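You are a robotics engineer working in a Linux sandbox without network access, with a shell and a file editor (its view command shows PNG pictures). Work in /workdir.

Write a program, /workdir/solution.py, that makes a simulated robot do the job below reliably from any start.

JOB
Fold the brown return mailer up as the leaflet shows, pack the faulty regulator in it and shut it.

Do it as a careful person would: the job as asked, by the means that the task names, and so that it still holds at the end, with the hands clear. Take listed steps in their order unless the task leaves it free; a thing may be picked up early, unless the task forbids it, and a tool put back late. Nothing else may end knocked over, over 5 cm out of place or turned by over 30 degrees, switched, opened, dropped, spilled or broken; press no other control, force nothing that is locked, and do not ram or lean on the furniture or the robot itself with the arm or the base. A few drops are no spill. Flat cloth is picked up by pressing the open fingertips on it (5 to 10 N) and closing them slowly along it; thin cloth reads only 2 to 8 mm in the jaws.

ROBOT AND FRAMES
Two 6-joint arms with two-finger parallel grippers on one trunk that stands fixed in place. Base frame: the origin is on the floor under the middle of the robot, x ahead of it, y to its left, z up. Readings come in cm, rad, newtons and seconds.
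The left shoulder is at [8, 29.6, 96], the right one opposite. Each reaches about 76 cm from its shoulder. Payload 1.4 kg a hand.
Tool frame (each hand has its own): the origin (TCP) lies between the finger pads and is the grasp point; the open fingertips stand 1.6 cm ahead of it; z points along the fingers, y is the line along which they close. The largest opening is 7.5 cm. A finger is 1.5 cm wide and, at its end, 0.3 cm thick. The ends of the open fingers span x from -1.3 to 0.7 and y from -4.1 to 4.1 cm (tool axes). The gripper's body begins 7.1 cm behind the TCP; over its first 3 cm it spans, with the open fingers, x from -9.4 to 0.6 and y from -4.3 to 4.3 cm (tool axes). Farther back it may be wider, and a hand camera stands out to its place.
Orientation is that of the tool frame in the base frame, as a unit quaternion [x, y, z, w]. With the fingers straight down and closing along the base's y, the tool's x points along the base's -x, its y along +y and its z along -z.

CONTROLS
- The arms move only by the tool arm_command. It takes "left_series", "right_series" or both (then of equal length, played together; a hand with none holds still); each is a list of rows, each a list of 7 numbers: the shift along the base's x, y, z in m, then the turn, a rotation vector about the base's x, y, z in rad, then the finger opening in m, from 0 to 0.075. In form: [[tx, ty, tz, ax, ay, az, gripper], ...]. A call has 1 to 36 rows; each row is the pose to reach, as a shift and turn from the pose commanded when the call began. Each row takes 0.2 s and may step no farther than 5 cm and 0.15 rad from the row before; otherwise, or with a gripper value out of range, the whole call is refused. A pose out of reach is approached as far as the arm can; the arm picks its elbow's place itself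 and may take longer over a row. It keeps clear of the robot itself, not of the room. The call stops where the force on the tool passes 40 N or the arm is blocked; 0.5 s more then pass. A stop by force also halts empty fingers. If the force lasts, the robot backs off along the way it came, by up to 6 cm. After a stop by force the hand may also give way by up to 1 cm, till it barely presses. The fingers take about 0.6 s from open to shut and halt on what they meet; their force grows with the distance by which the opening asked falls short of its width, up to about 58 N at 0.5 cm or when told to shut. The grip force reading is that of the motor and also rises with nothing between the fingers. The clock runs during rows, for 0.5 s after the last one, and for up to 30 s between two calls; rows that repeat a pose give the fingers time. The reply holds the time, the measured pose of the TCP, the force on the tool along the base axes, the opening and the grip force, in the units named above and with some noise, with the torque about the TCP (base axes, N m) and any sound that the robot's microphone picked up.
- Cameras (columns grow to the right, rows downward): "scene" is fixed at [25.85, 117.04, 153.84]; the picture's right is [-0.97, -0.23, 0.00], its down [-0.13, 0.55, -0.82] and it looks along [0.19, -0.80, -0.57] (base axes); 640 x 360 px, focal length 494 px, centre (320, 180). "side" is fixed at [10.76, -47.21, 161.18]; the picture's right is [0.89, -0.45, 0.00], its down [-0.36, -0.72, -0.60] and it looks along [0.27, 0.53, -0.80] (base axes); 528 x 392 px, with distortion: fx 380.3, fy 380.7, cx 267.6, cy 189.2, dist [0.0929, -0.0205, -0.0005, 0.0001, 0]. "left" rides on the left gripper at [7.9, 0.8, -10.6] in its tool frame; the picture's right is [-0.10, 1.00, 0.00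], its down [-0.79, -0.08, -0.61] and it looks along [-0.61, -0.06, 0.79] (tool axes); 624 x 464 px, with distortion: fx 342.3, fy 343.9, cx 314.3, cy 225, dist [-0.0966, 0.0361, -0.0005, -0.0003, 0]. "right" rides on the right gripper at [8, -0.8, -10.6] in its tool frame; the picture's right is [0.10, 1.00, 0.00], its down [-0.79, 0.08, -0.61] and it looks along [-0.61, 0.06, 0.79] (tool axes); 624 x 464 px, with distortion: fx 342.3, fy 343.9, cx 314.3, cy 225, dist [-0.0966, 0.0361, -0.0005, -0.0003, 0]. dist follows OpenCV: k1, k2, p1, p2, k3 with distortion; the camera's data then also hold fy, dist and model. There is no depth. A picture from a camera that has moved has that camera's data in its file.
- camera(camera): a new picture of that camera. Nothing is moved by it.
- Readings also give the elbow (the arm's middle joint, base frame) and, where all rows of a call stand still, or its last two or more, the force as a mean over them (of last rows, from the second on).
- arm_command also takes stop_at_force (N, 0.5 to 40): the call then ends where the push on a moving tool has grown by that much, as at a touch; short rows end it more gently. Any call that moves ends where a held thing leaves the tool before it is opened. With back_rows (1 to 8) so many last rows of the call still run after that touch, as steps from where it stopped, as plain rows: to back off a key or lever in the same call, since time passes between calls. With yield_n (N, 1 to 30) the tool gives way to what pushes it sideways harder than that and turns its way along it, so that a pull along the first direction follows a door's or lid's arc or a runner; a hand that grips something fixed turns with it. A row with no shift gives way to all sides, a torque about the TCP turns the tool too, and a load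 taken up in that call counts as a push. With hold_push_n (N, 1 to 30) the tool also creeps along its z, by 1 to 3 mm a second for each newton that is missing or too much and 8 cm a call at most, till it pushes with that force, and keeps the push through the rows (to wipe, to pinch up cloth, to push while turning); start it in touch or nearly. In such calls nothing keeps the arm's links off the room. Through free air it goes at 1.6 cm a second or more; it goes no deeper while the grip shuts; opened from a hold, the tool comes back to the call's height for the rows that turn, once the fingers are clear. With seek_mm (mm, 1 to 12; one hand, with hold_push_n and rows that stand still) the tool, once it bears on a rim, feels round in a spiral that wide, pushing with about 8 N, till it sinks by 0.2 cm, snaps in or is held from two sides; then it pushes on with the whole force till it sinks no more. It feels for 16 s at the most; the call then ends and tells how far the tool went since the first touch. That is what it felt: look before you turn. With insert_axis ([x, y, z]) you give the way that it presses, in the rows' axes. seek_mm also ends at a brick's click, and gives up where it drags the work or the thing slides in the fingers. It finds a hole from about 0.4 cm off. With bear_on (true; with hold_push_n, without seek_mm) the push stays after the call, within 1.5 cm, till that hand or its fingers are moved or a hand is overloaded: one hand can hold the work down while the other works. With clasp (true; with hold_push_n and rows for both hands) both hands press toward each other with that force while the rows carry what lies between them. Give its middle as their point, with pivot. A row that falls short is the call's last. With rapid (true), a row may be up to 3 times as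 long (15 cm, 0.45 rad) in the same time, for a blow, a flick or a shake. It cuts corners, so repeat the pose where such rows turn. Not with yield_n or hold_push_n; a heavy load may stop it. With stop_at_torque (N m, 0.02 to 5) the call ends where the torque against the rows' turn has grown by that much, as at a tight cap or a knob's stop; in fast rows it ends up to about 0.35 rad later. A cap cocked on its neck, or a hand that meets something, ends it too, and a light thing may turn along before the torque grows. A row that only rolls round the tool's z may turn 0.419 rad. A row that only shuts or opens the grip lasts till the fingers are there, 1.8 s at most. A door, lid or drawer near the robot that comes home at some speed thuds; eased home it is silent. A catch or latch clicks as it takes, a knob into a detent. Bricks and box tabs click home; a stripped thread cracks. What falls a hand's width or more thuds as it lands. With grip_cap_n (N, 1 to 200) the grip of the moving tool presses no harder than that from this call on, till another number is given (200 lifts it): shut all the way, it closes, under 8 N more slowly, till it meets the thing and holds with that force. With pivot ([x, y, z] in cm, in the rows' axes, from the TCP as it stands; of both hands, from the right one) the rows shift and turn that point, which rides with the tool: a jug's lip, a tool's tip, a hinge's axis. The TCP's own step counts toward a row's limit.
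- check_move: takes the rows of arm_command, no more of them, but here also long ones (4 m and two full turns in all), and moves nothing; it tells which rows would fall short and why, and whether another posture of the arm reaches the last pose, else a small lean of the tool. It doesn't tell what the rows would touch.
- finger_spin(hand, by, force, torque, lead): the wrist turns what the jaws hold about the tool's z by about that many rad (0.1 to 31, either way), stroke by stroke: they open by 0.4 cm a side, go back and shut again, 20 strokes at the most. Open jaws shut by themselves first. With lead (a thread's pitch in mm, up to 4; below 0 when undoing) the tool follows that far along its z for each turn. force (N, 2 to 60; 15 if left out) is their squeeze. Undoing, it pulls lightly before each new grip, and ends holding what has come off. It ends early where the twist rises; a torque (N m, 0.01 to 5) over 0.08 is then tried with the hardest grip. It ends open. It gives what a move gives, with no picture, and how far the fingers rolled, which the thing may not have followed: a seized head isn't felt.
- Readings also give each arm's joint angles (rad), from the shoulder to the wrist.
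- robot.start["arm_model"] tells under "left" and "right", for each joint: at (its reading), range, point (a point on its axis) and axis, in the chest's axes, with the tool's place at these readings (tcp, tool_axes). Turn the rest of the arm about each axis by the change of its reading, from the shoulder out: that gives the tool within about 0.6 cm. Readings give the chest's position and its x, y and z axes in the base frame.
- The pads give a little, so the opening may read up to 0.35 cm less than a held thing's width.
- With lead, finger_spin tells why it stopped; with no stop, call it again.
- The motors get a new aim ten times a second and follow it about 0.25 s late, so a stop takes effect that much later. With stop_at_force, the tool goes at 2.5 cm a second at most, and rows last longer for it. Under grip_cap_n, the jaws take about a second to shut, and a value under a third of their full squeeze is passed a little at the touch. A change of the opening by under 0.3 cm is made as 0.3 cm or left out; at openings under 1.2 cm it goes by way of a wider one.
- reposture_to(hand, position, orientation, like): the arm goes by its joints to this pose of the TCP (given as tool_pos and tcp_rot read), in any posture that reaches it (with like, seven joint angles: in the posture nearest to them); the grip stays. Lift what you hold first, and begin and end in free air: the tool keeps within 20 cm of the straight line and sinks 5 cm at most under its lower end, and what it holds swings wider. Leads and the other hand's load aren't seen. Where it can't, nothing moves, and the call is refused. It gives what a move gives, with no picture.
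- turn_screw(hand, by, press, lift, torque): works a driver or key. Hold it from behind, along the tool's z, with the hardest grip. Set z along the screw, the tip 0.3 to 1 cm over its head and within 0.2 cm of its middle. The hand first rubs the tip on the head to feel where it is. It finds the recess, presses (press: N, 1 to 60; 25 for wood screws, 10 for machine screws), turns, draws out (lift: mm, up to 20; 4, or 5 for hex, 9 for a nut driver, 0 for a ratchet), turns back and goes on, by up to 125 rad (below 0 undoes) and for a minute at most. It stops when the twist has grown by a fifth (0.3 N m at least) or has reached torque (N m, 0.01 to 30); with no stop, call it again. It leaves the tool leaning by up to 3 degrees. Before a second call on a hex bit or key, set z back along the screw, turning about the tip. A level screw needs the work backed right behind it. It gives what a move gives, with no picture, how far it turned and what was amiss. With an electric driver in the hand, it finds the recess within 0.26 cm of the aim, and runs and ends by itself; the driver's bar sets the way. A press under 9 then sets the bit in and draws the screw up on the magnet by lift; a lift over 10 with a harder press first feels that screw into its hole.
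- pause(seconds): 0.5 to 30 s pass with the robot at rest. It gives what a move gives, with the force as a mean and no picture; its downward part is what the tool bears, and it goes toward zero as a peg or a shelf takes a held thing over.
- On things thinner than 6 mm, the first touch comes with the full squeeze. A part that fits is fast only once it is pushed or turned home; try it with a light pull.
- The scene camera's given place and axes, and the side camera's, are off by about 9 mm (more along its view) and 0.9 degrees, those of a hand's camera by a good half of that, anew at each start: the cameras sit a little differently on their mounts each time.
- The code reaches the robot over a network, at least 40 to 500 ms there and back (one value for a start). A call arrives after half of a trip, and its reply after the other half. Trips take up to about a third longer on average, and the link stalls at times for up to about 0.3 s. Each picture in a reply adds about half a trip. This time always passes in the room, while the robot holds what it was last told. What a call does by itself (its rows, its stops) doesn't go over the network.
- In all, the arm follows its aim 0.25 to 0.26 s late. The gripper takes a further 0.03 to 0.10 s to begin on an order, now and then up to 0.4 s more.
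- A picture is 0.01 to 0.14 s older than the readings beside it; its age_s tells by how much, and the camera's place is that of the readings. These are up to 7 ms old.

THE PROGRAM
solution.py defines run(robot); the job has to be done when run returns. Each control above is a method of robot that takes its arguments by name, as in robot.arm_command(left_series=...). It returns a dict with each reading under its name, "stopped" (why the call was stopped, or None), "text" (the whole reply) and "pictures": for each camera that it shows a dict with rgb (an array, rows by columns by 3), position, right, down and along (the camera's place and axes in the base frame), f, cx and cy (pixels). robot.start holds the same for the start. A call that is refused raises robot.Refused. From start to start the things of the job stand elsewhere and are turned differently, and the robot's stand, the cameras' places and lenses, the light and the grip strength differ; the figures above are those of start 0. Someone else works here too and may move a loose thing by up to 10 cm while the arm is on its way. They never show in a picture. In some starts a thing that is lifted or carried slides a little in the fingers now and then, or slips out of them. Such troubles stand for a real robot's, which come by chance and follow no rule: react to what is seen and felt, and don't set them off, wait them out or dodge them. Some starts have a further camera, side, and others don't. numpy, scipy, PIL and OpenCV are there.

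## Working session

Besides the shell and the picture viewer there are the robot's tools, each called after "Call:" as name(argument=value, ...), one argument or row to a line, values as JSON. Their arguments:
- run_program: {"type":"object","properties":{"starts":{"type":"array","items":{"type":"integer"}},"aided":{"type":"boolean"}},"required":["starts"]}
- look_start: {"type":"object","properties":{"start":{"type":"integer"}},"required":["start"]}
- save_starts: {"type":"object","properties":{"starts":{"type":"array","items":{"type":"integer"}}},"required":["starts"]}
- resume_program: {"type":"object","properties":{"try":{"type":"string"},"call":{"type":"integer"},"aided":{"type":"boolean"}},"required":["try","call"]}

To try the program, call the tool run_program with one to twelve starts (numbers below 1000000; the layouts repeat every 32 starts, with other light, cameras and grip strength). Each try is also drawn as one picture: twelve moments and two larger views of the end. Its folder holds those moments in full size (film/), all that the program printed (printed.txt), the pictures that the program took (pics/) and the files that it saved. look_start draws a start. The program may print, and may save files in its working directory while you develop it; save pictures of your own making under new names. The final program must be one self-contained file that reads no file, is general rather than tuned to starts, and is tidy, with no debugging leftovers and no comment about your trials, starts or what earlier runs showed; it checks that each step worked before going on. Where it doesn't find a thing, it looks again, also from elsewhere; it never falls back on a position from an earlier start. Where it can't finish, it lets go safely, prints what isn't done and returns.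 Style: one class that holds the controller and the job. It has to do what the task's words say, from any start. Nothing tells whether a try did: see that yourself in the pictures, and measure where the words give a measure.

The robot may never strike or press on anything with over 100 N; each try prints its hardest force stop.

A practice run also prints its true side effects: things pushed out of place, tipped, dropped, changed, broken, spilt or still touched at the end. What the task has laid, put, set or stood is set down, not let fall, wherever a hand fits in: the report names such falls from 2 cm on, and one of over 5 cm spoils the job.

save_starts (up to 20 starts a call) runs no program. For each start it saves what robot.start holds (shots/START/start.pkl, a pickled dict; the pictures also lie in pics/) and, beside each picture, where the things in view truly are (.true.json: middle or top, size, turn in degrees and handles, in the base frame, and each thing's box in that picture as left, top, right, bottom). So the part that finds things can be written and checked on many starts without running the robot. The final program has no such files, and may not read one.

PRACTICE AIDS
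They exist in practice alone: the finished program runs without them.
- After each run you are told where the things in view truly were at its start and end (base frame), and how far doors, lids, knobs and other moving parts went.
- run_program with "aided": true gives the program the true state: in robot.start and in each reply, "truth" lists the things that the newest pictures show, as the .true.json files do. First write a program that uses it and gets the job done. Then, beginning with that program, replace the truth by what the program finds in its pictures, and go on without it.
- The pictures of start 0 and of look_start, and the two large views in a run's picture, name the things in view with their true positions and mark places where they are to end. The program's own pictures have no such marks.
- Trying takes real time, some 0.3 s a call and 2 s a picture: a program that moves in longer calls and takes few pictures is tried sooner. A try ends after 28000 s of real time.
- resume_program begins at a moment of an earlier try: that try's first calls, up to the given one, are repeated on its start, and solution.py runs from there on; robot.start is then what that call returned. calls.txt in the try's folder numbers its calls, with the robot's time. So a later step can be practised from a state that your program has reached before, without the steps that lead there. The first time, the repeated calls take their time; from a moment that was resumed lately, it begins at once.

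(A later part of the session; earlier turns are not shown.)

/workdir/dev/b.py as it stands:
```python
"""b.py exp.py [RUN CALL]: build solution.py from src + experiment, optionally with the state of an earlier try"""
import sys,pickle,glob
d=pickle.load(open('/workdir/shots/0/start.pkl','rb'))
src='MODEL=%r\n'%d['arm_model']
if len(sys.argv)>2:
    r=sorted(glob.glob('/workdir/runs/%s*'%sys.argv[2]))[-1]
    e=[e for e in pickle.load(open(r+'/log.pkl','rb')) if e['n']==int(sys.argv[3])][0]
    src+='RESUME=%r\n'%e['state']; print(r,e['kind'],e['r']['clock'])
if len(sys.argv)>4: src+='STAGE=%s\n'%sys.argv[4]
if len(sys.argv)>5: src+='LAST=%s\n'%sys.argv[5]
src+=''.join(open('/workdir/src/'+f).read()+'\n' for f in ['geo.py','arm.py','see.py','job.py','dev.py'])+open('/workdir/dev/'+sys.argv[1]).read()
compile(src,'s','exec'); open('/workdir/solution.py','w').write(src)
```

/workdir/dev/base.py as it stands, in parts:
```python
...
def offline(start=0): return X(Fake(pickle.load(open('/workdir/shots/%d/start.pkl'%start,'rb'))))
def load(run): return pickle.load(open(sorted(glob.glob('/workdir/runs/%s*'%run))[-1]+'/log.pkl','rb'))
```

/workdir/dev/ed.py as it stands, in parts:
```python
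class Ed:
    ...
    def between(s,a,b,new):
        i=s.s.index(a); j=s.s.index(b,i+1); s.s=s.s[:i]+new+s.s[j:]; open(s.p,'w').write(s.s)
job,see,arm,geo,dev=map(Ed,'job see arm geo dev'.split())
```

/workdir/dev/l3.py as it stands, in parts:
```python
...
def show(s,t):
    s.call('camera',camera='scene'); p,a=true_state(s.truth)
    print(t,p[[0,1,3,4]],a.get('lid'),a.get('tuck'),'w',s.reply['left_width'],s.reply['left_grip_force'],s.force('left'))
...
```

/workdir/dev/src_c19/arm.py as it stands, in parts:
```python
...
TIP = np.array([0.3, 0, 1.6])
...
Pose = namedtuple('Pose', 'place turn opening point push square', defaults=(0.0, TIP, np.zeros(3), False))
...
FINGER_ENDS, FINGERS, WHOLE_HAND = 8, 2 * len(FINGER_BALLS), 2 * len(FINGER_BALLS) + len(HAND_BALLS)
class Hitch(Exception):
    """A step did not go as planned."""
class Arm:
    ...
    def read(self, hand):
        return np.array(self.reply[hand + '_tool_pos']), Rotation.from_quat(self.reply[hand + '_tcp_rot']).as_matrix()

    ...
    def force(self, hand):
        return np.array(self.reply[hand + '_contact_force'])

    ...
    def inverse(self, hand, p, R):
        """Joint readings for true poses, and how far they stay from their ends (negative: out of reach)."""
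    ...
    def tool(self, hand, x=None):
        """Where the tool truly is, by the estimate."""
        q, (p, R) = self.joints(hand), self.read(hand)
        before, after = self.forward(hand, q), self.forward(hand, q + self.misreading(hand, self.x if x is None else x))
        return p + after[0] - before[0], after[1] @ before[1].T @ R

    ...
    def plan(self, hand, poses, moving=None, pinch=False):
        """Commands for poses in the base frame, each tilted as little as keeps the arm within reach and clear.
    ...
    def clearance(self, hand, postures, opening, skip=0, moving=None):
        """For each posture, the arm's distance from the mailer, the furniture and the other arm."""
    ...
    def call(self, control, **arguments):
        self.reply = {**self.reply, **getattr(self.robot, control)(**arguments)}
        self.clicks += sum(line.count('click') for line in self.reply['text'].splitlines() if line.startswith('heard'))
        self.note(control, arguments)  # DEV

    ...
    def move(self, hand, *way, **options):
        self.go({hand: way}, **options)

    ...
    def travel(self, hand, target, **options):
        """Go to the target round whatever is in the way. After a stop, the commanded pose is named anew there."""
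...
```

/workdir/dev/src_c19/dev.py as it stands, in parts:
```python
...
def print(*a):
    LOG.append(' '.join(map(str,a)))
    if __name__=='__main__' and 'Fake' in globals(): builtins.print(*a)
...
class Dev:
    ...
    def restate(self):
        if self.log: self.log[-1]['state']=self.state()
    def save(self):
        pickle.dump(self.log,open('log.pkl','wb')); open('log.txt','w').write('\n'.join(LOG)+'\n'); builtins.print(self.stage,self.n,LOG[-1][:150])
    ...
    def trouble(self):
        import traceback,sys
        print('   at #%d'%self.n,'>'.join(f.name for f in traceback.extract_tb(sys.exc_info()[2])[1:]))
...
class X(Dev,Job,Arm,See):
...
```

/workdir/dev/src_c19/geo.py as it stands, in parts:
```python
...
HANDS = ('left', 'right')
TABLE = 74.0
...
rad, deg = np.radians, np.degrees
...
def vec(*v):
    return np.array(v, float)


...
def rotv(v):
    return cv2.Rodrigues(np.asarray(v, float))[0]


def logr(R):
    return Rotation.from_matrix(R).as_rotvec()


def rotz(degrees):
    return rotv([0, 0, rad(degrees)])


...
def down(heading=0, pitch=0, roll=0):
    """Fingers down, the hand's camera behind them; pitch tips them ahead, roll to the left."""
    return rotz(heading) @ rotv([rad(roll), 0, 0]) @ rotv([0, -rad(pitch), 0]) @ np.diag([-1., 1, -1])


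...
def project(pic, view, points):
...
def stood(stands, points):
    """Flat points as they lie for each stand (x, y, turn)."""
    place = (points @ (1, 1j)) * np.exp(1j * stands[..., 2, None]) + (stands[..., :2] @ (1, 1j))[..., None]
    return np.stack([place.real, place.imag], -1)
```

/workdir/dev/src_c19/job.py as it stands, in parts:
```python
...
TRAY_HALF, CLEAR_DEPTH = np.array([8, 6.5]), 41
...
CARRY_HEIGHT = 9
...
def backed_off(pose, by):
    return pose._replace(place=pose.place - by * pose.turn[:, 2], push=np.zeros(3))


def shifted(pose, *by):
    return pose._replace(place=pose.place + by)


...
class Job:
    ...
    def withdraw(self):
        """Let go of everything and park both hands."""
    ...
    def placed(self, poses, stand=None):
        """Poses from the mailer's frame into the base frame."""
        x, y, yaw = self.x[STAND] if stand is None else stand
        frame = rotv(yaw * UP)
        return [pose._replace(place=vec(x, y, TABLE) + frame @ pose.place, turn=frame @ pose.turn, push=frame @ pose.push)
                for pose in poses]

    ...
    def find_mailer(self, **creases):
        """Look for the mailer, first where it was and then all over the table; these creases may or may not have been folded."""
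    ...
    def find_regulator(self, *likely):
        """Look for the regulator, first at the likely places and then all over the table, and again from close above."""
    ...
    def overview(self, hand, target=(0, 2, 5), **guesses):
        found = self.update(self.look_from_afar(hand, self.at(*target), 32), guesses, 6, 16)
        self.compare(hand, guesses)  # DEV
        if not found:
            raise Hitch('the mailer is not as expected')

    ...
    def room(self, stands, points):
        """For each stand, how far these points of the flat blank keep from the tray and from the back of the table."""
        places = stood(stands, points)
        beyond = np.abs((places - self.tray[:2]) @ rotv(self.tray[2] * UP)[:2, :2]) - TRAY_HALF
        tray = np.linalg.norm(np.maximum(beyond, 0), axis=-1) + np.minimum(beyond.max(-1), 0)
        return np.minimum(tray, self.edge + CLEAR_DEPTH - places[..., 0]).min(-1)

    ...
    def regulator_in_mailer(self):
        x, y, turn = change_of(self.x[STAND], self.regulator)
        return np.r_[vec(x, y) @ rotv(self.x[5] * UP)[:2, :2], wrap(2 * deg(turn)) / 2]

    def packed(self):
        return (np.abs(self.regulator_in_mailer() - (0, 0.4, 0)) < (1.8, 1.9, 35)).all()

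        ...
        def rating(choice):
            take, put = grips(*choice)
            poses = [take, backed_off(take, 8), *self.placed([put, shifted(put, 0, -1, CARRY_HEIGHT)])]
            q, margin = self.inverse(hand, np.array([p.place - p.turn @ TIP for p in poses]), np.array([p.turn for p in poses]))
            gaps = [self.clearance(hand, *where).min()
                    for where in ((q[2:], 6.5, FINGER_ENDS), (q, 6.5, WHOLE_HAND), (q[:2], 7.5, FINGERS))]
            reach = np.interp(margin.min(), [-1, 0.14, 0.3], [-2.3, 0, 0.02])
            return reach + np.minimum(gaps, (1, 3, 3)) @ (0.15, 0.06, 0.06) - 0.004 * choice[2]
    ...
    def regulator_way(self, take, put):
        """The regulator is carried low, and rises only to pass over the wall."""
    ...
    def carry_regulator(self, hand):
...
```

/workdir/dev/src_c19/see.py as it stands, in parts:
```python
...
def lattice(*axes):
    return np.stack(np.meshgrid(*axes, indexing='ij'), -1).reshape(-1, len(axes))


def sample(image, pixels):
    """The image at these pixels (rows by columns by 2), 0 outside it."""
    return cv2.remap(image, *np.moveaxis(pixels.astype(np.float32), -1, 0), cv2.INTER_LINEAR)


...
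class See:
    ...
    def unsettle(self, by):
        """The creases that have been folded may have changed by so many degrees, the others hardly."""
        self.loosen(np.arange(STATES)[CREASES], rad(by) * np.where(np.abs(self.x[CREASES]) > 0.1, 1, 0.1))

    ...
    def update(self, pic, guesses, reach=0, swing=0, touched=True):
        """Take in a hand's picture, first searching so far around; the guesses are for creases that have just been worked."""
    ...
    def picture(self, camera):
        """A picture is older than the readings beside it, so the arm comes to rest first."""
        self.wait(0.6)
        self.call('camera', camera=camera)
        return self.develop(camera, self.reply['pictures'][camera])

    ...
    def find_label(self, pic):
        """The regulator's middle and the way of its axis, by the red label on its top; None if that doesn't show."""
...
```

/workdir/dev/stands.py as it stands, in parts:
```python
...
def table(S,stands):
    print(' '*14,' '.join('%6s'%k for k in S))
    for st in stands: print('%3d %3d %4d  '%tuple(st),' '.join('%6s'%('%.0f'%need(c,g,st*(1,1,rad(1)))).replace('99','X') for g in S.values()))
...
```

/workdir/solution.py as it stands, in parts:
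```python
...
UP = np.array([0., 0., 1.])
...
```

```bash
cd /workdir && cat dev/base.py | head -30; cat dev/ed.py; grep -n "    def develop" -A16 src/see.py; grep -n "class Pose\|^Pose" -B1 -A10 src/*.py | head -30; grep -n "    def go" -A45 src/arm.py
```

```text
import pickle,sys,glob
_d=pickle.load(open('/workdir/shots/0/start.pkl','rb')); MODEL=_d['arm_model']
for _f in ['geo.py','arm.py','see.py','job.py','dev.py']: exec(open('/workdir/src/'+_f).read())
class Fake:
    Refused=KeyError
    def __init__(s,d): s.start=d
def offline(start=0): return X(Fake(pickle.load(open('/workdir/shots/%d/start.pkl'%start,'rb'))))
def load(run): return pickle.load(open(sorted(glob.glob('/workdir/runs/%s*'%run))[-1]+'/log.pkl','rb'))
class Ed:
    def __init__(s,f): s.p='/workdir/src/'+f+'.py'; s.s=open(s.p).read()
    def __call__(s,a,b):
        assert s.s.count(a)==1,(s.s.count(a),a); s.s=s.s.replace(a,b); open(s.p,'w').write(s.s)
    def between(s,a,b,new):
        i=s.s.index(a); j=s.s.index(b,i+1); s.s=s.s[:i]+new+s.s[j:]; open(s.p,'w').write(s.s)
job,see,arm,geo,dev=map(Ed,'job see arm geo dev'.split())
99:    def develop(self, camera, pic):
100-        """Add maps of how brown and how bright each pixel is, where an arm hides things, and what is surely card (1) or not (-1)."""
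101-        pic = dict(pic, camera=camera)
102-        height, width = pic['rgb'].shape[:2]
103-        smooth = cv2.GaussianBlur(pic['rgb'].astype(np.float32), (0, 0), 0.7) + 6
104-        brown, bright = np.log(smooth[..., 0] / smooth[..., 2]), np.log(smooth.mean(2))
105-        view, pixels = self.view(pic)[0], lattice(np.arange(4, height, 8), np.arange(4, width, 8))[:, ::-1]
106-        rays = rays_of(pic, view, pixels)
107-        bare = self.bare_table(view, rays)
108-        bright -= np.percentile(bright, 85)
109-        table = bare & (bright[4::8, 4::8].ravel() > -0.6)
110-        if camera in HANDS:
111-            table &= ~self.on_gripper(camera, view, rays)
112-        brown -= self.table_tint(camera, brown[4::8, 4::8].ravel()[table])
113-        hidden = ((bright < -0.2) & (brown < -0.14)) | ((bright < -0.72) & (brown < 0.18)) | (bright < -1.45)
114-        hidden = cv2.dilate(cv2.morphologyEx(hidden.astype(np.uint8), cv2.MORPH_OPEN, np.ones((7, 7), np.uint8)), np.ones((5, 5), np.uint8))
115-        for hand in HANDS:
src/arm.py-9-# Where a point of the tool is to be, the force that it is to give there, and whether the pads must keep their plane.
src/arm.py:10:Pose = namedtuple('Pose', 'place turn opening point push square', defaults=(0.0, TIP, np.zeros(3), False))
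src/arm.py-11-# Balls that cover a finger (at no opening) and the rest of the hand: x, y, z in the tool frame and radius.
src/arm.py-12-FINGER_BALLS = np.array([(-0.3, 0.15, 0.9, 0.7), (-0.8, 0.3, -0.7, 1.1), (-0.5, 0.6, -2.6, 1.2), (-2.9, 0.6, -2.6, 1.2),
src/arm.py-13-                         (-0.7, 0.9, -5, 1.5), (-3.1, 0.9, -5, 1.5), (-5.5, 0.9, -5.2, 1.5), (-7.6, 0.9, -6, 1.2)])
src/arm.py-14-HAND_BALLS = np.array([(x, y, -9, 2.3) for x in (-7.4, -4.4, -1.4) for y in (-2.3, 2.3)]
src/arm.py-15-                      + [(x, y, -7.9, 1) for x in (-8.6, -5.8, -3, -0.2) for y in (-3.7, 3.7)]
src/arm.py-16-                      + [(-4.4, 0, -13, 3.3), (-4.4, 0, -17, 3.6), (1.5, 0, -12.5, 1), (4.5, 0, -12, 1), (8.3, 0, -11.3, 2.1)])
src/arm.py-17-FINGER_ENDS, FINGERS, WHOLE_HAND = 8, 2 * len(FINGER_BALLS), 2 * len(FINGER_BALLS) + len(HAND_BALLS)
src/arm.py-18-
src/arm.py-19-
src/arm.py-20-class Hitch(Exception):
208:    def go(self, ways, step=3.0, turn=0.13, carrying=False, **options):
209-        """Lead each hand through its list of (place, turn, opening); card that slips off a finger is no reason to stop."""
210-        series = {hand: self.rows(hand, way, step, turn) for hand, way in ways.items()}
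211-        count = max(map(len, series.values()))
212-        series = {hand: [rows[int(np.ceil((i + 1) * len(rows) / count)) - 1] for i in range(count)] for hand, rows in series.items()}
213-        for first in range(0, count, 36):
214-            call = {}
215-            for hand, rows in series.items():
216-                p0, R0 = self.aim[hand]
217-                call[hand + '_series'] = [[*((p - p0) / 100).tolist(), *logr(R @ R0.T).tolist(), float(np.clip(g, 0, 7.5)) / 100]
218-                                          for p, R, g in rows[first:first + 36]]
219-            self.call('arm_command', **call, **options)
220-            stopped = self.reply['stopped'] or ''
221-            short = stopped or 'out of reach' in self.reply['text']
222-            wanted = {hand: series[hand][first:] if hand in series else [(*self.aim[hand], self.opening[hand])] for hand in HANDS}
223-            for hand in HANDS:
224-                if hand in series and not short:
225-                    p, R, self.opening[hand] = wanted[hand][:36][-1]
226-                    self.aim[hand] = p, R
227-                elif hand in series or stopped:
228-                    self.aim[hand], self.opening[hand] = self.read(hand), self.reply[hand + '_width']
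229-                    self.adrift.add(hand)
230-            self.restate()  # DEV
231-            if 'left the tool' in stopped and not carrying:
232-                row = int(re.search(r'row (\d+)', stopped)[1])
233-                return self.go({hand: way[row:] or way[-1:] for hand, way in wanted.items()}, step + 0.1, turn + 0.005, **options)
234-            if short:
235-                raise Hitch(stopped or 'a hand fell short of its aim')
236-
237-    def move(self, hand, *way, **options):
238-        self.go({hand: way}, **options)
239-
240-    def insist(self, hand, pose, most=1.5):
241-        """Make up for what the soft joints give under load, by no more than so far."""
242-        begin = self.aim[hand][0]
243-        for _ in range(3):
244-            p, R = self.tool(hand)
245-            miss = pose.place - p - R @ pose.point
246-            if np.linalg.norm(miss) < 0.15:
247-                return
248-            shift = self.aim[hand][0] + miss - begin
249-            self.move(hand, (begin + shift * min(1, most / np.linalg.norm(shift)), None, None))
250-
251-    def travel(self, hand, target, **options):
252-        """Go to the target round whatever is in the way. After a stop, the commanded pose is named anew there."""
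253-        p, R, opening = target
```

```bash
cd /workdir && python3 - <<'E'
exec(open('/workdir/dev/ed.py').read())
see('''"""The regulator's middle and the way of its axis, by the red label on its top; None if that doesn't show."""''',
    '''"""The regulator's middle and the way toward its dark nut, by the red label on its top; None if that doesn't show."""''')
see('''                return np.r_[middle, np.arctan2(axes[1, 1], axes[0, 1])]
''','''                ends = np.outer((NUT, -NUT), axes[:, 1])
                pixels = project(pic, view, np.c_[middle + ends, [LABEL_HEIGHT - 0.8] * 2][None])
                nut = ends[sample(cv2.GaussianBlur(red - red.mean(), (0, 0), 5), pixels).argmin()]
                return np.r_[middle, np.arctan2(nut[1], nut[0])]
''')
see('''LABEL_HEIGHT = TABLE + 3.1
''','''# The regulator: how high its label lies, and how far the nut is from its middle.
LABEL_HEIGHT, NUT = TABLE + 3.1, 4.3
''')
job.between('''    def regulator_grips(self, hand):''','''        def rating(choice):''','''    def regulator_grips(self, hand, hold):
        """Poses for taking the regulator and for setting it down, chosen for their reach and room."""
        def grips(turned, skew, twist, pitch):
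            lies, laid = deg(self.regulator[2]), 180 - twist - turned
            return (Pose(vec(*self.regulator[:2], TABLE) + rotz(lies) @ hold.point, down(lies + turned + skew, pitch), 7.5),
                    Pose(vec(0, -0.3, -0.13) + rotz(laid) @ hold.point, down(laid + turned + skew, pitch)))

''')
job('''lattice([0, 180], [-25, -12, 0, 12, 25], [0, 10, 20], [20, 30, 40])''','''lattice([0, 180], hold.skews, [0, 10, 20], [20, 30, 40])''')
job('''CARRY_HEIGHT = 9
''','''CARRY_HEIGHT = 9
# Holds on the regulator: where the fingertips go, how far askew they may come, and what the jaws then read.
Hold = namedtuple('Hold', 'point skews width')
BY_BODY, BY_NUT = Hold(np.array([0, 0, 1.3]), (-25, -12, 0, 12, 25), 5.05), Hold(np.array([NUT, 0, 1.7]), (0,), 2.9)
''')
job('''    def carry_regulator(self, hand):
        unmoved = False
        for _ in range(3):
            (take, put), aimed = self.regulator_grips(hand), self.regulator[:2]
''','''    def carry_regulator(self, hand):
        unmoved = False
        for _ in range(3):
            hold, aimed = self.regulator_hold(), self.regulator[:2]
            take, put = self.regulator_grips(hand, hold)
''')
job('''        if not 4.5 < self.reply[hand + '_width'] < 5.6:
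            raise Hitch('the fingers did not take the regulator by its body')
''','''        if abs(self.reply[hand + '_width'] - hold.width) > 0.55:
            raise Hitch('the fingers did not take the regulator as planned')
''')
job('''    def regulator_grips(self, hand, hold):''','''    def regulator_hold(self):
        """On or beside the tray's rim the round body is out of the fingers' reach or rolls over; the nut can be taken from above."""
        return BY_NUT if 2 < np.linalg.norm(self.regulator[:2] - self.tray[:2]) < 16 and self.attempt % 4 in (1, 2) else BY_BODY

    def regulator_grips(self, hand, hold):''')
E
cat > /tmp/reach.py <<'E'
exec(open('/workdir/dev/base.py').read())
L=load('167_start200')
e=[e for e in L if e['n']==286][0]
c=offline(0); c.__dict__.update(pickle.loads(e['state'])); c.reply=e['r']; c.obstacles.pop('regulator',None)
import builtins
for place in [(54,-22),(62,-22),(45,-25),(36,-28),(45,-8),(56,-10),(66,-30),(55,-38)]:
    s=''
    for yaw in range(0,360,30):
        c.regulator=np.r_[place,rad(yaw)]
        for hold in (BY_NUT,BY_BODY):
            take,put=c.regulator_grips('right',hold)
            try:
                c.plan('right',c.regulator_way(take,put),None,True); t='%.0f/%.2f/%.1f'%c.planned
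            except Hitch: t='XX'
            if hold is BY_NUT: s+=' %s'%t
            elif t=='XX': s+='(bX)'
    builtins.print(place,s)
E
time python3 /tmp/reach.py
```

```text
   plan right None tilt 0 margin 0.18 gap -1.0 7 9
   plan right None tilt 4 margin 1.03 gap -0.2 7 9
   plan right None tilt 0 margin 0.18 gap -1.0 7 9
   plan right None tilt 4 margin 0.93 gap -0.2 7 9
   plan right None tilt 0 margin 0.18 gap -1.0 7 9
   plan right None tilt 4 margin 1.02 gap -0.2 7 9
   plan right None tilt 0 margin 0.18 gap -1.0 7 9
   plan right None tilt 4 margin 0.85 gap -0.2 7 9
   plan right None tilt 4 margin 0.28 gap -0.2 7 9
   plan right None tilt 4 margin 0.78 gap -0.2 7 9
   plan right None tilt 4 margin 1.03 gap -0.2 7 9
   plan right None tilt 4 margin 0.93 gap -0.2 7 9
   plan right None tilt 4 margin 1.02 gap -0.2 7 9
   plan right None tilt 4 margin 0.85 gap -0.2 7 9
   plan right None tilt 0 margin 0.18 gap -1.0 7 9
   plan right None tilt 4 margin 0.28 gap -0.2 7 9
   plan right None tilt 0 margin 0.18 gap -1.0 7 9
   plan right None tilt 4 margin 0.78 gap -0.2 7 9
(54, -22)  0/0.18/-1.0 0/0.18/-1.0 0/0.18/-1.0 0/0.18/-1.0 0/0.64/0.4 0/0.87/0.4 0/0.87/0.4 0/0.87/0.4 0/0.87/0.4 0/0.42/0.4 0/0.18/-1.0 0/0.18/-1.0
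   plan right None tilt 0 margin 0.18 gap -1.0 7 9
   plan right None tilt 4 margin 1.04 gap -0.2 7 9
   plan right None tilt 0 margin 0.18 gap -1.0 7 9
   plan right None tilt 4 margin 1.04 gap -0.2 7 9
   plan right None tilt 0 margin 0.18 gap -1.0 7 9
   plan right None tilt 4 margin 1.04 gap -0.2 7 9
   plan right None tilt 13 margin 0.05 gap -1.3 7 9
   plan right None tilt 4 margin 0.57 gap -0.2 7 9
   plan right None tilt 0 margin 0.48 gap -0.4 5 9
   plan right None tilt 4 margin 0.34 gap -0.2 7 9
   plan right None tilt 4 margin 1.04 gap -0.2 7 9
   plan right None tilt 4 margin 1.04 gap -0.2 7 9
   plan right None tilt 4 margin 1.04 gap -0.2 7 9
   plan right None tilt 4 margin 0.57 gap -0.2 7 9
   plan right None tilt 8 margin 0.12 gap -1.0 7 9
   plan right None tilt 0 margin 0.48 gap -0.4 5 9
   plan right None tilt 0 margin 0.18 gap -1.0 7 9
   plan right None tilt 4 margin 0.34 gap -0.2 7 9
(62, -22)  0/0.18/-1.0 0/0.18/-1.0 0/0.18/-1.0 13/0.05/-1.3 0/0.13/0.3 0/0.87/0.4 0/0.87/0.4 0/0.87/0.4 0/0.53/0.4 XX 8/0.12/-1.0 0/0.18/-1.0
   plan right None tilt 0 margin 0.18 gap -1.0 7 9
   plan right None tilt 4 margin 0.66 gap -0.2 7 9
   plan right None tilt 0 margin 0.18 gap -1.0 7 9
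   plan right None tilt 4 margin 0.52 gap -0.2 7 9
   plan right None tilt 0 margin 0.18 gap -1.0 7 9
   plan right None tilt 4 margin 0.62 gap -0.2 7 9
   plan right None tilt 4 margin 0.12 gap -0.1 5 9
   plan right None tilt 4 margin 0.82 gap -0.2 7 9
   plan right None tilt 4 margin 0.16 gap -0.2 7 9
   plan right None tilt 4 margin 0.76 gap -0.2 7 9
   plan right None tilt 4 margin 0.66 gap -0.2 7 9
   plan right None tilt 4 margin 0.52 gap -0.2 7 9
   plan right None tilt 4 margin 0.62 gap -0.2 7 9
   plan right None tilt 4 margin 0.82 gap -0.2 7 9
   plan right None tilt 0 margin 0.18 gap -1.0 7 9
   plan right None tilt 4 margin 0.16 gap -0.2 7 9
   plan right None tilt 0 margin 0.18 gap -1.0 7 9
   plan right None tilt 4 margin 0.76 gap -0.2 7 9
(45, -25)  0/0.18/-1.0 0/0.18/-1.0 0/0.18/-1.0 4/0.12/-0.1 0/0.62/0.4 0/0.80/0.4 0/0.63/0.4 0/0.69/0.4 0/0.87/0.4 0/0.32/0.4 0/0.18/-1.0 0/0.18/-1.0
   plan right None tilt 0 margin 0.18 gap -1.0 7 9
   plan right None tilt 4 margin 0.27 gap -0.2 7 9
   plan right None tilt 0 margin 0.18 gap -1.0 7 9
   plan right None tilt 0 margin 0.40 gap -0.4 5 9
   plan right None tilt 0 margin 0.18 gap -1.0 7 9
   plan right None tilt 4 margin 0.42 gap -0.2 7 9
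   plan right None tilt 4 margin 0.12 gap -0.1 5 9
   plan right None tilt 4 margin 0.62 gap -0.2 7 9
   plan right None tilt 4 margin 0.30 gap -0.2 7 9
   plan right None tilt 4 margin 0.59 gap -0.2 7 9
   plan right None tilt 8 margin 0.41 gap -1.1 0 9
   plan right None tilt 4 margin 0.27 gap -0.2 7 9
   plan right None tilt 0 margin 0.40 gap -0.4 5 9
   plan right None tilt 4 margin 0.42 gap -0.2 7 9
   plan right None tilt 4 margin 0.62 gap -0.2 7 9
   plan right None tilt 0 margin 0.18 gap -1.0 7 9
   plan right None tilt 4 margin 0.30 gap -0.2 7 9
   plan right None tilt 0 margin 0.18 gap -1.0 7 9
   plan right None tilt 4 margin 0.59 gap -0.2 7 9
(36, -28)  0/0.18/-1.0 0/0.18/-1.0 0/0.18/-1.0 4/0.12/-0.1 0/0.59/0.4 0/0.41/0.3 8/0.41/-1.1 0/0.36/0.3 0/0.61/0.4 0/0.16/0.4 0/0.18/-1.0 0/0.18/-1.0
   plan right None tilt 0 margin 0.18 gap -1.0 7 9
   plan right None tilt 4 margin 0.83 gap -0.2 7 9
   plan right None tilt 0 margin 0.18 gap -1.0 7 9
   plan right None tilt 4 margin 0.83 gap -0.2 7 9
   plan right None tilt 0 margin 0.18 gap -1.0 7 9
   plan right None tilt 4 margin 0.76 gap -0.2 7 9
   plan right None tilt 0 margin 0.18 gap -1.0 7 9
   plan right None tilt 4 margin 0.93 gap -0.2 7 9
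   plan right None tilt 4 margin 0.74 gap -0.2 7 9
   plan right None tilt 4 margin 0.27 gap -0.2 7 9
   plan right None tilt 4 margin 0.83 gap -0.2 7 9
   plan right None tilt 4 margin 0.83 gap -0.2 7 9
   plan right None tilt 4 margin 0.76 gap -0.2 7 9
   plan right None tilt 4 margin 0.93 gap -0.2 7 9
   plan right None tilt 4 margin 0.74 gap -0.2 7 9
   plan right None tilt 0 margin 0.18 gap -1.0 7 9
   plan right None tilt 4 margin 0.27 gap -0.2 7 9
(45, -8)  0/0.18/-1.0 0/0.18/-1.0 0/0.18/-1.0 0/0.18/-1.0 0/0.22/0.4 0/0.83/0.4 0/0.87/0.4 0/0.86/0.4 0/0.87/0.4 0/0.81/0.4 0/0.21/0.4 0/0.18/-1.0
   plan right None tilt 0 margin 0.18 gap -1.0 7 9
   plan right None tilt 4 margin 1.01 gap -0.2 7 9
   plan right None tilt 0 margin 0.18 gap -1.0 7 9
   plan right None tilt 4 margin 1.04 gap -0.2 7 9
   plan right None tilt 8 margin 0.55 gap -1.0 7 9
   plan right None tilt 4 margin 1.04 gap -0.2 7 9
   plan right None tilt 0 margin 0.18 gap -1.0 7 9
   plan right None tilt 4 margin 0.96 gap -0.2 7 9
   plan right None tilt 6 margin 0.31 gap -1.1 1 9
   plan right None tilt 4 margin 0.31 gap -0.2 7 9
   plan right None tilt 0 margin 0.85 gap -0.6 0 9
   plan right None tilt 0 margin 0.93 gap -0.6 0 9
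   plan right None tilt 4 margin 1.01 gap -0.2 7 9
   plan right None tilt 4 margin 1.04 gap -0.2 7 9
   plan right None tilt 4 margin 1.04 gap -0.2 7 9
   plan right None tilt 4 margin 0.96 gap -0.2 7 9
   plan right None tilt 6 margin 0.06 gap -1.0 7 9
   plan right None tilt 4 margin 0.31 gap -0.2 7 9
   plan right None tilt 0 margin 0.18 gap -1.0 7 9
   plan right None tilt 0 margin 0.93 gap -0.6 0 9
(56, -10)  0/0.18/-1.0 0/0.18/-1.0 8/0.55/-1.0 0/0.18/-1.0 6/0.31/-1.1 0/0.85/-0.6 0/0.87/0.4 0/0.87/0.4 0/0.87/0.4 0/0.39/0.4 6/0.06/-1.0 0/0.18/-1.0
   plan right None tilt 0 margin 0.18 gap -1.0 7 9
   plan right None tilt 4 margin 0.92 gap -0.2 7 9
   plan right None tilt 0 margin 0.11 gap -1.0 7 9
   plan right None tilt 4 margin 1.04 gap -0.2 7 9
   plan right None tilt 16 margin 0.11 gap -1.2 1 9
   plan right None tilt 4 margin 0.73 gap -0.2 7 9
   plan right None tilt 13 margin -0.71 gap 0.3 5 9
   plan right None tilt 7 margin 0.18 gap -0.2 7 9
   plan right None tilt 4 margin 0.11 gap -0.0 7 9
   plan right None tilt 0 margin 0.23 gap -0.4 5 9
   plan right None tilt 4 margin 0.56 gap -0.2 7 9
   plan right None tilt 4 margin 0.92 gap -0.2 7 9
   plan right None tilt 4 margin 1.04 gap -0.2 7 9
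   plan right None tilt 4 margin 0.11 gap -0.0 7 9
   plan right None tilt 4 margin 0.73 gap -0.2 7 9
   plan right None tilt 13 margin -0.71 gap 0.3 5 9
   plan right None tilt 7 margin 0.18 gap -0.2 7 9
   plan right None tilt 16 margin 0.11 gap -0.8 7 9
   plan right None tilt 0 margin 0.23 gap -0.4 5 9
   plan right None tilt 0 margin 0.12 gap -1.0 7 9
   plan right None tilt 4 margin 0.56 gap -0.2 7 9
(66, -30)  0/0.18/-1.0 0/0.11/-1.0 16/0.11/-1.2 XX 4/0.11/-0.0 0/0.59/0.4 0/0.87/0.4 0/0.59/0.4 4/0.11/-0.0 XX 16/0.11/-0.8 0/0.12/-1.0
   plan right None tilt 0 margin 0.18 gap -1.0 7 9
   plan right None tilt 4 margin 1.01 gap -0.2 7 9
   plan right None tilt 0 margin 0.18 gap -1.0 7 9
   plan right None tilt 4 margin 1.01 gap -0.2 7 9
   plan right None tilt 0 margin 0.18 gap -1.0 7 9
   plan right None tilt 4 margin 0.94 gap -0.2 7 9
   plan right None tilt 4 margin 0.56 gap -0.2 7 9
   plan right None tilt 4 margin 0.51 gap -0.2 7 9
   plan right None tilt 4 margin 0.91 gap -0.2 7 9
   plan right None tilt 4 margin 1.01 gap -0.2 7 9
   plan right None tilt 4 margin 1.01 gap -0.2 7 9
   plan right None tilt 4 margin 0.94 gap -0.2 7 9
   plan right None tilt 0 margin 0.18 gap -1.0 7 9
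   plan right None tilt 4 margin 0.56 gap -0.2 7 9
   plan right None tilt 0 margin 0.18 gap -1.0 7 9
   plan right None tilt 4 margin 0.51 gap -0.2 7 9
   plan right None tilt 0 margin 0.18 gap -1.0 7 9
   plan right None tilt 4 margin 0.91 gap -0.2 7 9
(55, -38)  0/0.18/-1.0 0/0.18/-1.0 0/0.18/-1.0 0/0.42/0.4 0/0.87/0.4 0/0.87/0.4 0/0.87/0.4 0/0.87/0.4 0/0.66/0.4 0/0.18/-1.0 0/0.18/-1.0 0/0.18/-1.0
real	1m4.118s
user	1m1.351s
sys	0m2.778s
```

```bash
cd /workdir && python3 - <<'E'
import glob,re
import numpy as np
n=0
for f in sorted(glob.glob('runs/*/log.txt')):
    r=[eval(m) for m in re.findall(r'reg \[.*?\] \[.*?\] (\(.*\))',open(f).read())]
    if len(r)>=2:
        n+=1
        d=np.linalg.norm(np.array(r[0][0])[:2]-np.array(r[1][0])[:2])
        if d>0.5: print(f,r[:3])
print(n)
E
```

```text
runs/065_start21/log.txt [([47.3, -27.8, 76.0], 5.0, 0), ([42.0, 9.5, 75.9], 79.0, 0)]
runs/095_start55/log.txt [([58.2, -8.5, 76.0], -45.0, 0), ([42.7, 11.5, 75.9], 75.0, 0)]
runs/158_start176/log.txt [([50.9, -16.2, 76.0], 31.0, 0), ([42.4, 12.7, 75.6], 98.0, 0), ([42.4, 12.7, 75.6], 98.0, 0)]
105
```

```bash
cd /workdir && cp dev/src_c19/job.py src/job.py && python3 - <<'E'
exec(open('/workdir/dev/ed.py').read())
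job.between('''    def regulator_grips(self, hand):''','''    # ---- the lid''','''    def at_rim(self):
        return -4.6 < self.beyond_tray(self.regulator[:2]).max() < 5.5

    def rate_grips(self, hand, take, *put):
        """How well the arm reaches the poses for taking the regulator and setting it down, and how much room it has there."""
        poses = [take, backed_off(take, 8), *put]
        q, margin = self.inverse(hand, np.array([p.place - p.turn @ TIP for p in poses]), np.array([p.turn for p in poses]))
        gaps = [self.clearance(hand, *where).min()
                for where in ((q[2:], 6.5, FINGER_ENDS), (q, 6.5, WHOLE_HAND), (q[:2], 7.5, FINGERS))]
        return np.interp(margin.min(), [-1, 0.14, 0.3], [-2.3, 0, 0.02]) + np.minimum(gaps, (1, 3, 3)) @ (0.15, 0.06, 0.06)

    def way_to_mailer(self, hand):
        """Taken across its round body, the regulator is carried low and rises only to pass over the wall."""
        def grips(turned, skew, twist, pitch):
            put = Pose(vec(0, -0.3, 1.17), down(180 + skew - twist, pitch))
            return (Pose(vec(*self.regulator[:2], TABLE + 1.3), down(deg(self.regulator[2]) + turned + skew, pitch), 7.5),
                    put, shifted(put, 0, -1, CARRY_HEIGHT))

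        def rating(choice):
            take, *put = grips(*choice)
            return self.rate_grips(hand, take, *self.placed(put)) - 0.004 * choice[2]
        take, put, over = grips(*max(lattice([0, 180], [-25, -12, 0, 12, 25], [0, 10, 20], [20, 30, 40]), key=rating))
        x, y, _ = self.regulator_in_mailer()
        if abs(x) < 9 and abs(y) < 5.6:
            lift, across = 1, []
        elif x < 17:
            lift, across = CARRY_HEIGHT, [over]
        else:
            lift, across = 3, [shifted(put, 17, -1, 3.1), shifted(over, 17, 0, 0), over]
        return take, lift, self.placed(across + [shifted(put, 0, 0, 2), put._replace(push=-4 * UP), shifted(put, 0, -1, 6.5)])

    def way_off_rim(self, hand):
        """At the tray's rim the round body would roll over in the fingers, so the regulator is put back by its nut."""
        def grips(turned, swung, pitch):
            return [Pose(vec(*stand[:2], TABLE) + rotz(way) @ (NUT, 0, 1.7), down(way + turned, pitch), opening)
                    for stand, way, opening in ((self.regulator, deg(self.regulator[2]), 7.5), (self.tray, deg(self.tray[2]) + swung, 0))]

        def rating(choice):
            take, put = grips(*choice)
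            return self.rate_grips(hand, take, put) - 0.05 * np.linalg.norm(logr(put.turn @ take.turn.T)) - 0.001 * choice[2]
        take, put = grips(*max(lattice([0, 180], [-20, 0, 20, 160, 180, 200], [0, 10, 20, 30, 40]), key=rating))
        return take, 3, [shifted(put, 0, 0, 3), put._replace(push=-4 * UP), shifted(put, 0, 0, 6.5)]

    def pack(self, hand='right'):
        self.withdraw()
        self.overview(hand)
        self.find_regulator(self.regulator[:2], self.x[:2])
        if self.attempt == 0:
            self.tray = self.regulator
        if self.at_rim():
            self.carry_regulator(hand, self.way_off_rim, 2.9)
            self.find_regulator(self.tray[:2])
        if not self.packed() and not self.at_rim():
            self.carry_regulator(hand, self.way_to_mailer, 5.05)
            self.find_regulator(self.x[:2])
        del self.obstacles['regulator']
        self.overview(hand)

    def carry_regulator(self, hand, find_way, width):
        unmoved = False
        for _ in range(3):
            (take, lift, rest), aimed = find_way(hand), self.regulator[:2]
            self.travel(hand, self.plan(hand, [backed_off(take, 8)], None, True)[0])
            found = self.find_label(self.picture(hand))
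            print('   label', found, self.regulator)  # DEV
            if unmoved or found is not None and np.linalg.norm(found[:2] - aimed) < 1.2:
                break
            self.find_regulator(aimed)
            unmoved = np.linalg.norm(self.regulator[:2] - aimed) < 1
        else:
            raise Hitch('the regulator keeps moving')
        del self.obstacles['regulator']
        poses = [backed_off(take, 3), take, shifted(take, 0, 0, lift)._replace(opening=0), *rest]
        near, at, *way, laid, clear = self.plan(hand, poses, None, True)
        self.move(hand, near, at, at, step=1.5)
        self.spy('open')  # DEV
        self.move(hand, *[(None, None, 0)] * 4)
        self.spy('shut')  # DEV
        if abs(self.reply[hand + '_width'] - width) > 0.55:
            self.move(hand, *[(None, None, 7.5)] * 4, near, step=1.5)
            raise Hitch('the fingers did not take the regulator as planned')
        self.move(hand, *way, carrying=True, step=2.5, turn=0.1)
        self.spy('over')  # DEV
        self.move(hand, laid, laid, step=0.6, carrying=True)
        p, R = self.read(hand)
        self.move(hand, *[(p, R, 6.6)] * 4, (p + 2 * UP, R, 6.6), (*clear[:2], 6.6), step=1.5)

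''')
dev('''    def tilt_peek(self):''','''    def spy(self,tag,hand='right'):
        w,F=self.reply[hand+'_width'],self.force(hand); p,R=self.tool(hand); s=''
        if self.PEEK and self.truth is not None:
            r=self.reply; self.call('camera',camera='side' if 'side' in self.robot.start['pictures'] else 'scene'); self.log[-1]['tag']='peek'; self.reply=r
            s=' '.join('%s %s %s t%s'%(t['name'][:3],t['centre'],t['yaw'],t['tilt']) for t in self.truth if 'regulator' in t['name'] and 'centre' in t)
        print('#%d'%self.n,tag,'w',w,'tip',p+R@TIP,'F',F,s); self.restate()
    def tilt_peek(self):''')
E
sed -n 257,263p src/job.py
```

```text
    def room(self, stands, points):
        """For each stand, how far these points of the flat blank keep from the tray and from the back of the table."""
        places = stood(stands, points)
        beyond = np.abs((places - self.tray[:2]) @ rotv(self.tray[2] * UP)[:2, :2]) - TRAY_HALF
        tray = np.linalg.norm(np.maximum(beyond, 0), axis=-1) + np.minimum(beyond.max(-1), 0)
        return np.minimum(tray, self.edge + CLEAR_DEPTH - places[..., 0]).min(-1)
```

```bash
cd /workdir && python3 - <<'E'
exec(open('/workdir/dev/ed.py').read())
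job('''    def room(self, stands, points):
        """For each stand, how far these points of the flat blank keep from the tray and from the back of the table."""
        places = stood(stands, points)
        beyond = np.abs((places - self.tray[:2]) @ rotv(self.tray[2] * UP)[:2, :2]) - TRAY_HALF
        tray = np.linalg.norm(np.maximum(beyond, 0), axis=-1) + np.minimum(beyond.max(-1), 0)
        return np.minimum(tray, self.edge + CLEAR_DEPTH - places[..., 0]).min(-1)
''','''    def beyond_tray(self, places):
        """How far places lie outside the tray's rim."""
        beyond = np.abs((places - self.tray[:2]) @ rotv(self.tray[2] * UP)[:2, :2]) - TRAY_HALF
        return np.linalg.norm(np.maximum(beyond, 0), axis=-1) + np.minimum(beyond.max(-1), 0)

    def room(self, stands, points):
        """For each stand, how far these points of the flat blank keep from the tray and from the back of the table."""
        places = stood(stands, points)
        return np.minimum(self.beyond_tray(places), self.edge + CLEAR_DEPTH - places[..., 0]).min(-1)
''')
job('''self.beyond_tray(self.regulator[:2]).max() < 5.5''','''self.beyond_tray(self.regulator[:2]) < 5.5''')
E
cat > dev/rim.py <<'E'
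ROUNDS=8; SEED=1
def run(robot):
    c=X(robot); rng=np.random.default_rng(SEED); hand='right'
    for h in HANDS:
        c.aim[h],c.opening[h]=c.read(h),c.reply[h+'_width']; c.adrift.add(h)
    def way_drop(hand):
        for _ in range(200):
            a=rng.uniform(-6,6); side=rng.choice([0,1,1,2]); o=rng.uniform(-3,3.5)
            local=[(8+o,a*.8),(a*1.3,6.5+o),(a*1.3,-6.5-o)][side]
            place=c.tray[:2]+rotv(c.tray[2]*UP)[:2,:2]@local
            if np.linalg.norm(place-c.x[:2])>20 and place[0]<64 and place[1]>-34: break
        take,lift,_=c.way_to_mailer(hand)
        h=deg(np.arctan2(-take.turn[1,0],-take.turn[0,0]))
        to=take._replace(place=vec(*place,TABLE+4.3),turn=rotz(rng.uniform(-30,40)*(1 if h<40 else -1))@take.turn,opening=0)
        return take,3,[to,to,shifted(to,0,0,3)]
    try:
        c.attempt=1; c.withdraw(); c.unsettle(6); c.find_mailer()
        for i in range(ROUNDS):
            print('== round',i)
            try:
                c.find_regulator(c.regulator[:2]); print('   beyond',c.beyond_tray(c.regulator[:2]))
                if c.at_rim():
                    c.carry_regulator(hand,c.way_off_rim,2.9); c.find_regulator(c.tray[:2])
                if not c.at_rim(): c.carry_regulator(hand,way_drop,5.05)
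            except c.troubles as hitch:
                print('Trouble',hitch); c.trouble(); c.withdraw()
        c.withdraw()
    finally: c.save()
E
python3 - <<'E'
exec(open('/workdir/dev/base.py').read())
L=load('167_start200')
import builtins
builtins.print([(e['n'],e['kind'],e['stack'][:3]) for e in L if 270<=e['n']<=290])
E
python3 dev/b.py rim.py 167_start200 286 14
```

```text
[(270, 'move', ['go', 'move', 'press_ridge']), (271, 'move', ['wait', 'press_ridge', 'lock_side']), (272, 'move', ['go', 'move', 'lift_off']), (273, 'move', ['go', 'move', 'travel']), (274, 'move', ['go', 'move', 'release']), (275, 'move', ['wait', 'picture', 'look']), (276, 'pic', ['picture', 'look', 'release']), (277, 'move', ['go', 'move', 'travel']), (278, 'move', ['go', 'move', 'travel']), (279, 'move', ['wait', 'picture', 'look_from_afar']), (280, 'pic', ['picture', 'look_from_afar', 'overview']), (281, 'move', ['go', 'move', 'travel']), (282, 'move', ['wait', 'picture', 'look_from_afar']), (283, 'pic', ['picture', 'look_from_afar', 'find_regulator']), (284, 'move', ['go', 'move', 'travel']), (285, 'move', ['wait', 'picture', 'look_from_afar']), (286, 'pic', ['picture', 'look_from_afar', 'find_regulator']), (287, 'move', ['go', 'move', 'travel']), (288, 'move', ['wait', 'picture', 'carry_regulator']), (289, 'pic', ['picture', 'carry_regulator', 'pack']), (290, 'move', ['go', 'move', 'carry_regulator'])]
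/workdir/runs/167_start200 pic 809.1
```

Call:
resume_program(
  try="165_start200",
  call=293,
  aided=true,
)

```text
start 200: the program ran to its end; ended at 1146 s after 189 calls; force stops 0; side effects: rp tray a was pushed out of place; picture: runs/168_start200/film.png
truly, at the start (base frame, cm): brown return mailer middle [53.7, 15.4, 74.1], turned 26.0 degrees; faulty regulator middle [60.4, -29.6, 76.0], turned -99.0 degrees; brown return mailer inside top [53.5, 15.8, 74.3], turned 26.0 degrees; brown return mailer tuck flap middle [43.1, 37.2, 74.1], turned to -0.0 degrees (shut 90.0, open 0.0); brown return mailer left lid wing middle [37.3, 25.9, 74.1], turned to 0.0 degrees (shut 90.0, open 0.0); brown return mailer lid middle [46.5, 30.2, 74.1], turned to -0.0 degrees (shut 90.0, open 0.0); brown return mailer right lid wing middle [55.5, 34.8, 74.1], turned to 0.0 degrees (shut 90.0, open 0.0); brown return mailer left back ear middle [39.8, 17.7, 74.1], turned to 0.0 degrees (shut 90.0, open 0.0); brown return mailer back wall middle [50.1, 22.9, 74.1], turned to -0.0 degrees (shut 90.0, open 0.0)
truly, at the end (base frame, cm): brown return mailer middle [45.4, 12.4, 74.1], turned -87.0 degrees; faulty regulator middle [57.2, -21.7, 75.6], turned -110.0 degrees; brown return mailer inside top [45.8, 12.4, 74.3], turned -87.0 degrees; brown return mailer left lid wing middle [50.7, 22.8, 85.1], turned to 0.1 degrees (shut 90.0, open 0.0); brown return mailer left wall top middle [45.0, 21.4, 79.4], turned to 93.3 degrees (shut 90.0, open 0.0); brown return mailer left front ear middle [41.8, 21.2, 76.7], turned to 89.5 degrees (shut 90.0, open 0.0); brown return mailer left outer wall middle [45.0, 21.7, 76.8], turned to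 89.5 degrees (shut 90.0, open 0.0); brown return mailer left inner wall middle [45.0, 21.0, 76.8], turned to 85.9 degrees (shut 90.0, open 0.0); brown return mailer left back ear middle [48.1, 21.5, 76.7], turned to 89.5 degrees (shut 90.0, open 0.0); brown return mailer tuck flap middle [50.6, 12.6, 92.6], turned to 19.0 degrees (shut 90.0, open 0.0); brown return mailer front wall middle [39.8, 12.1, 76.8], turned to 89.9 degrees (shut 90.0, open 0.0); brown return mailer lid middle [51.2, 12.7, 84.9], turned to -1.2 degrees (shut 90.0, open 0.0); regulator tray middle [67.8, -35.9, 74.7], turned -118.0 degrees
truly, parts that move: brown return mailer tuck flap turns from 90 (shut) to 0 (open) degrees: -0 at the start, -0 to 20.1 on the way, 19 at the end; brown return mailer left lid wing turns from 90 (shut) to 0 (open) degrees: 0 at the start, 0 to 0.2 on the way, 0.1 at the end; brown return mailer lid turns from 90 (shut) to 0 (open) degrees: -0 at the start, -11.1 to 21.4 on the way, -1.2 at the end; brown return mailer right lid wing turns from 90 (shut) to 0 (open) degrees: 0 at the start, -0.2 to 0.2 on the way, -0.2 at the end; brown return mailer left back ear turns from 90 (shut) to 0 (open) degrees: 0 at the start, -56 to 152.6 on the way, 89.5 at the end; brown return mailer back wall turns from 90 (shut) to 0 (open) degrees: -0 at the start, -0.1 to 153.9 on the way, 90 at the end; brown return mailer left outer wall turns from 90 (shut) to 0 (open) degrees: -0 at the start, -0.1 to 90.4 on the way, 89.5 at the end; brown return mailer left wall top turns from 90 (shut) to 0 (open) degrees: -0 at the start, -0 to 98.6 on the way, 93.3 at the end
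14 475    at #473 carry_regulator>move>go
```

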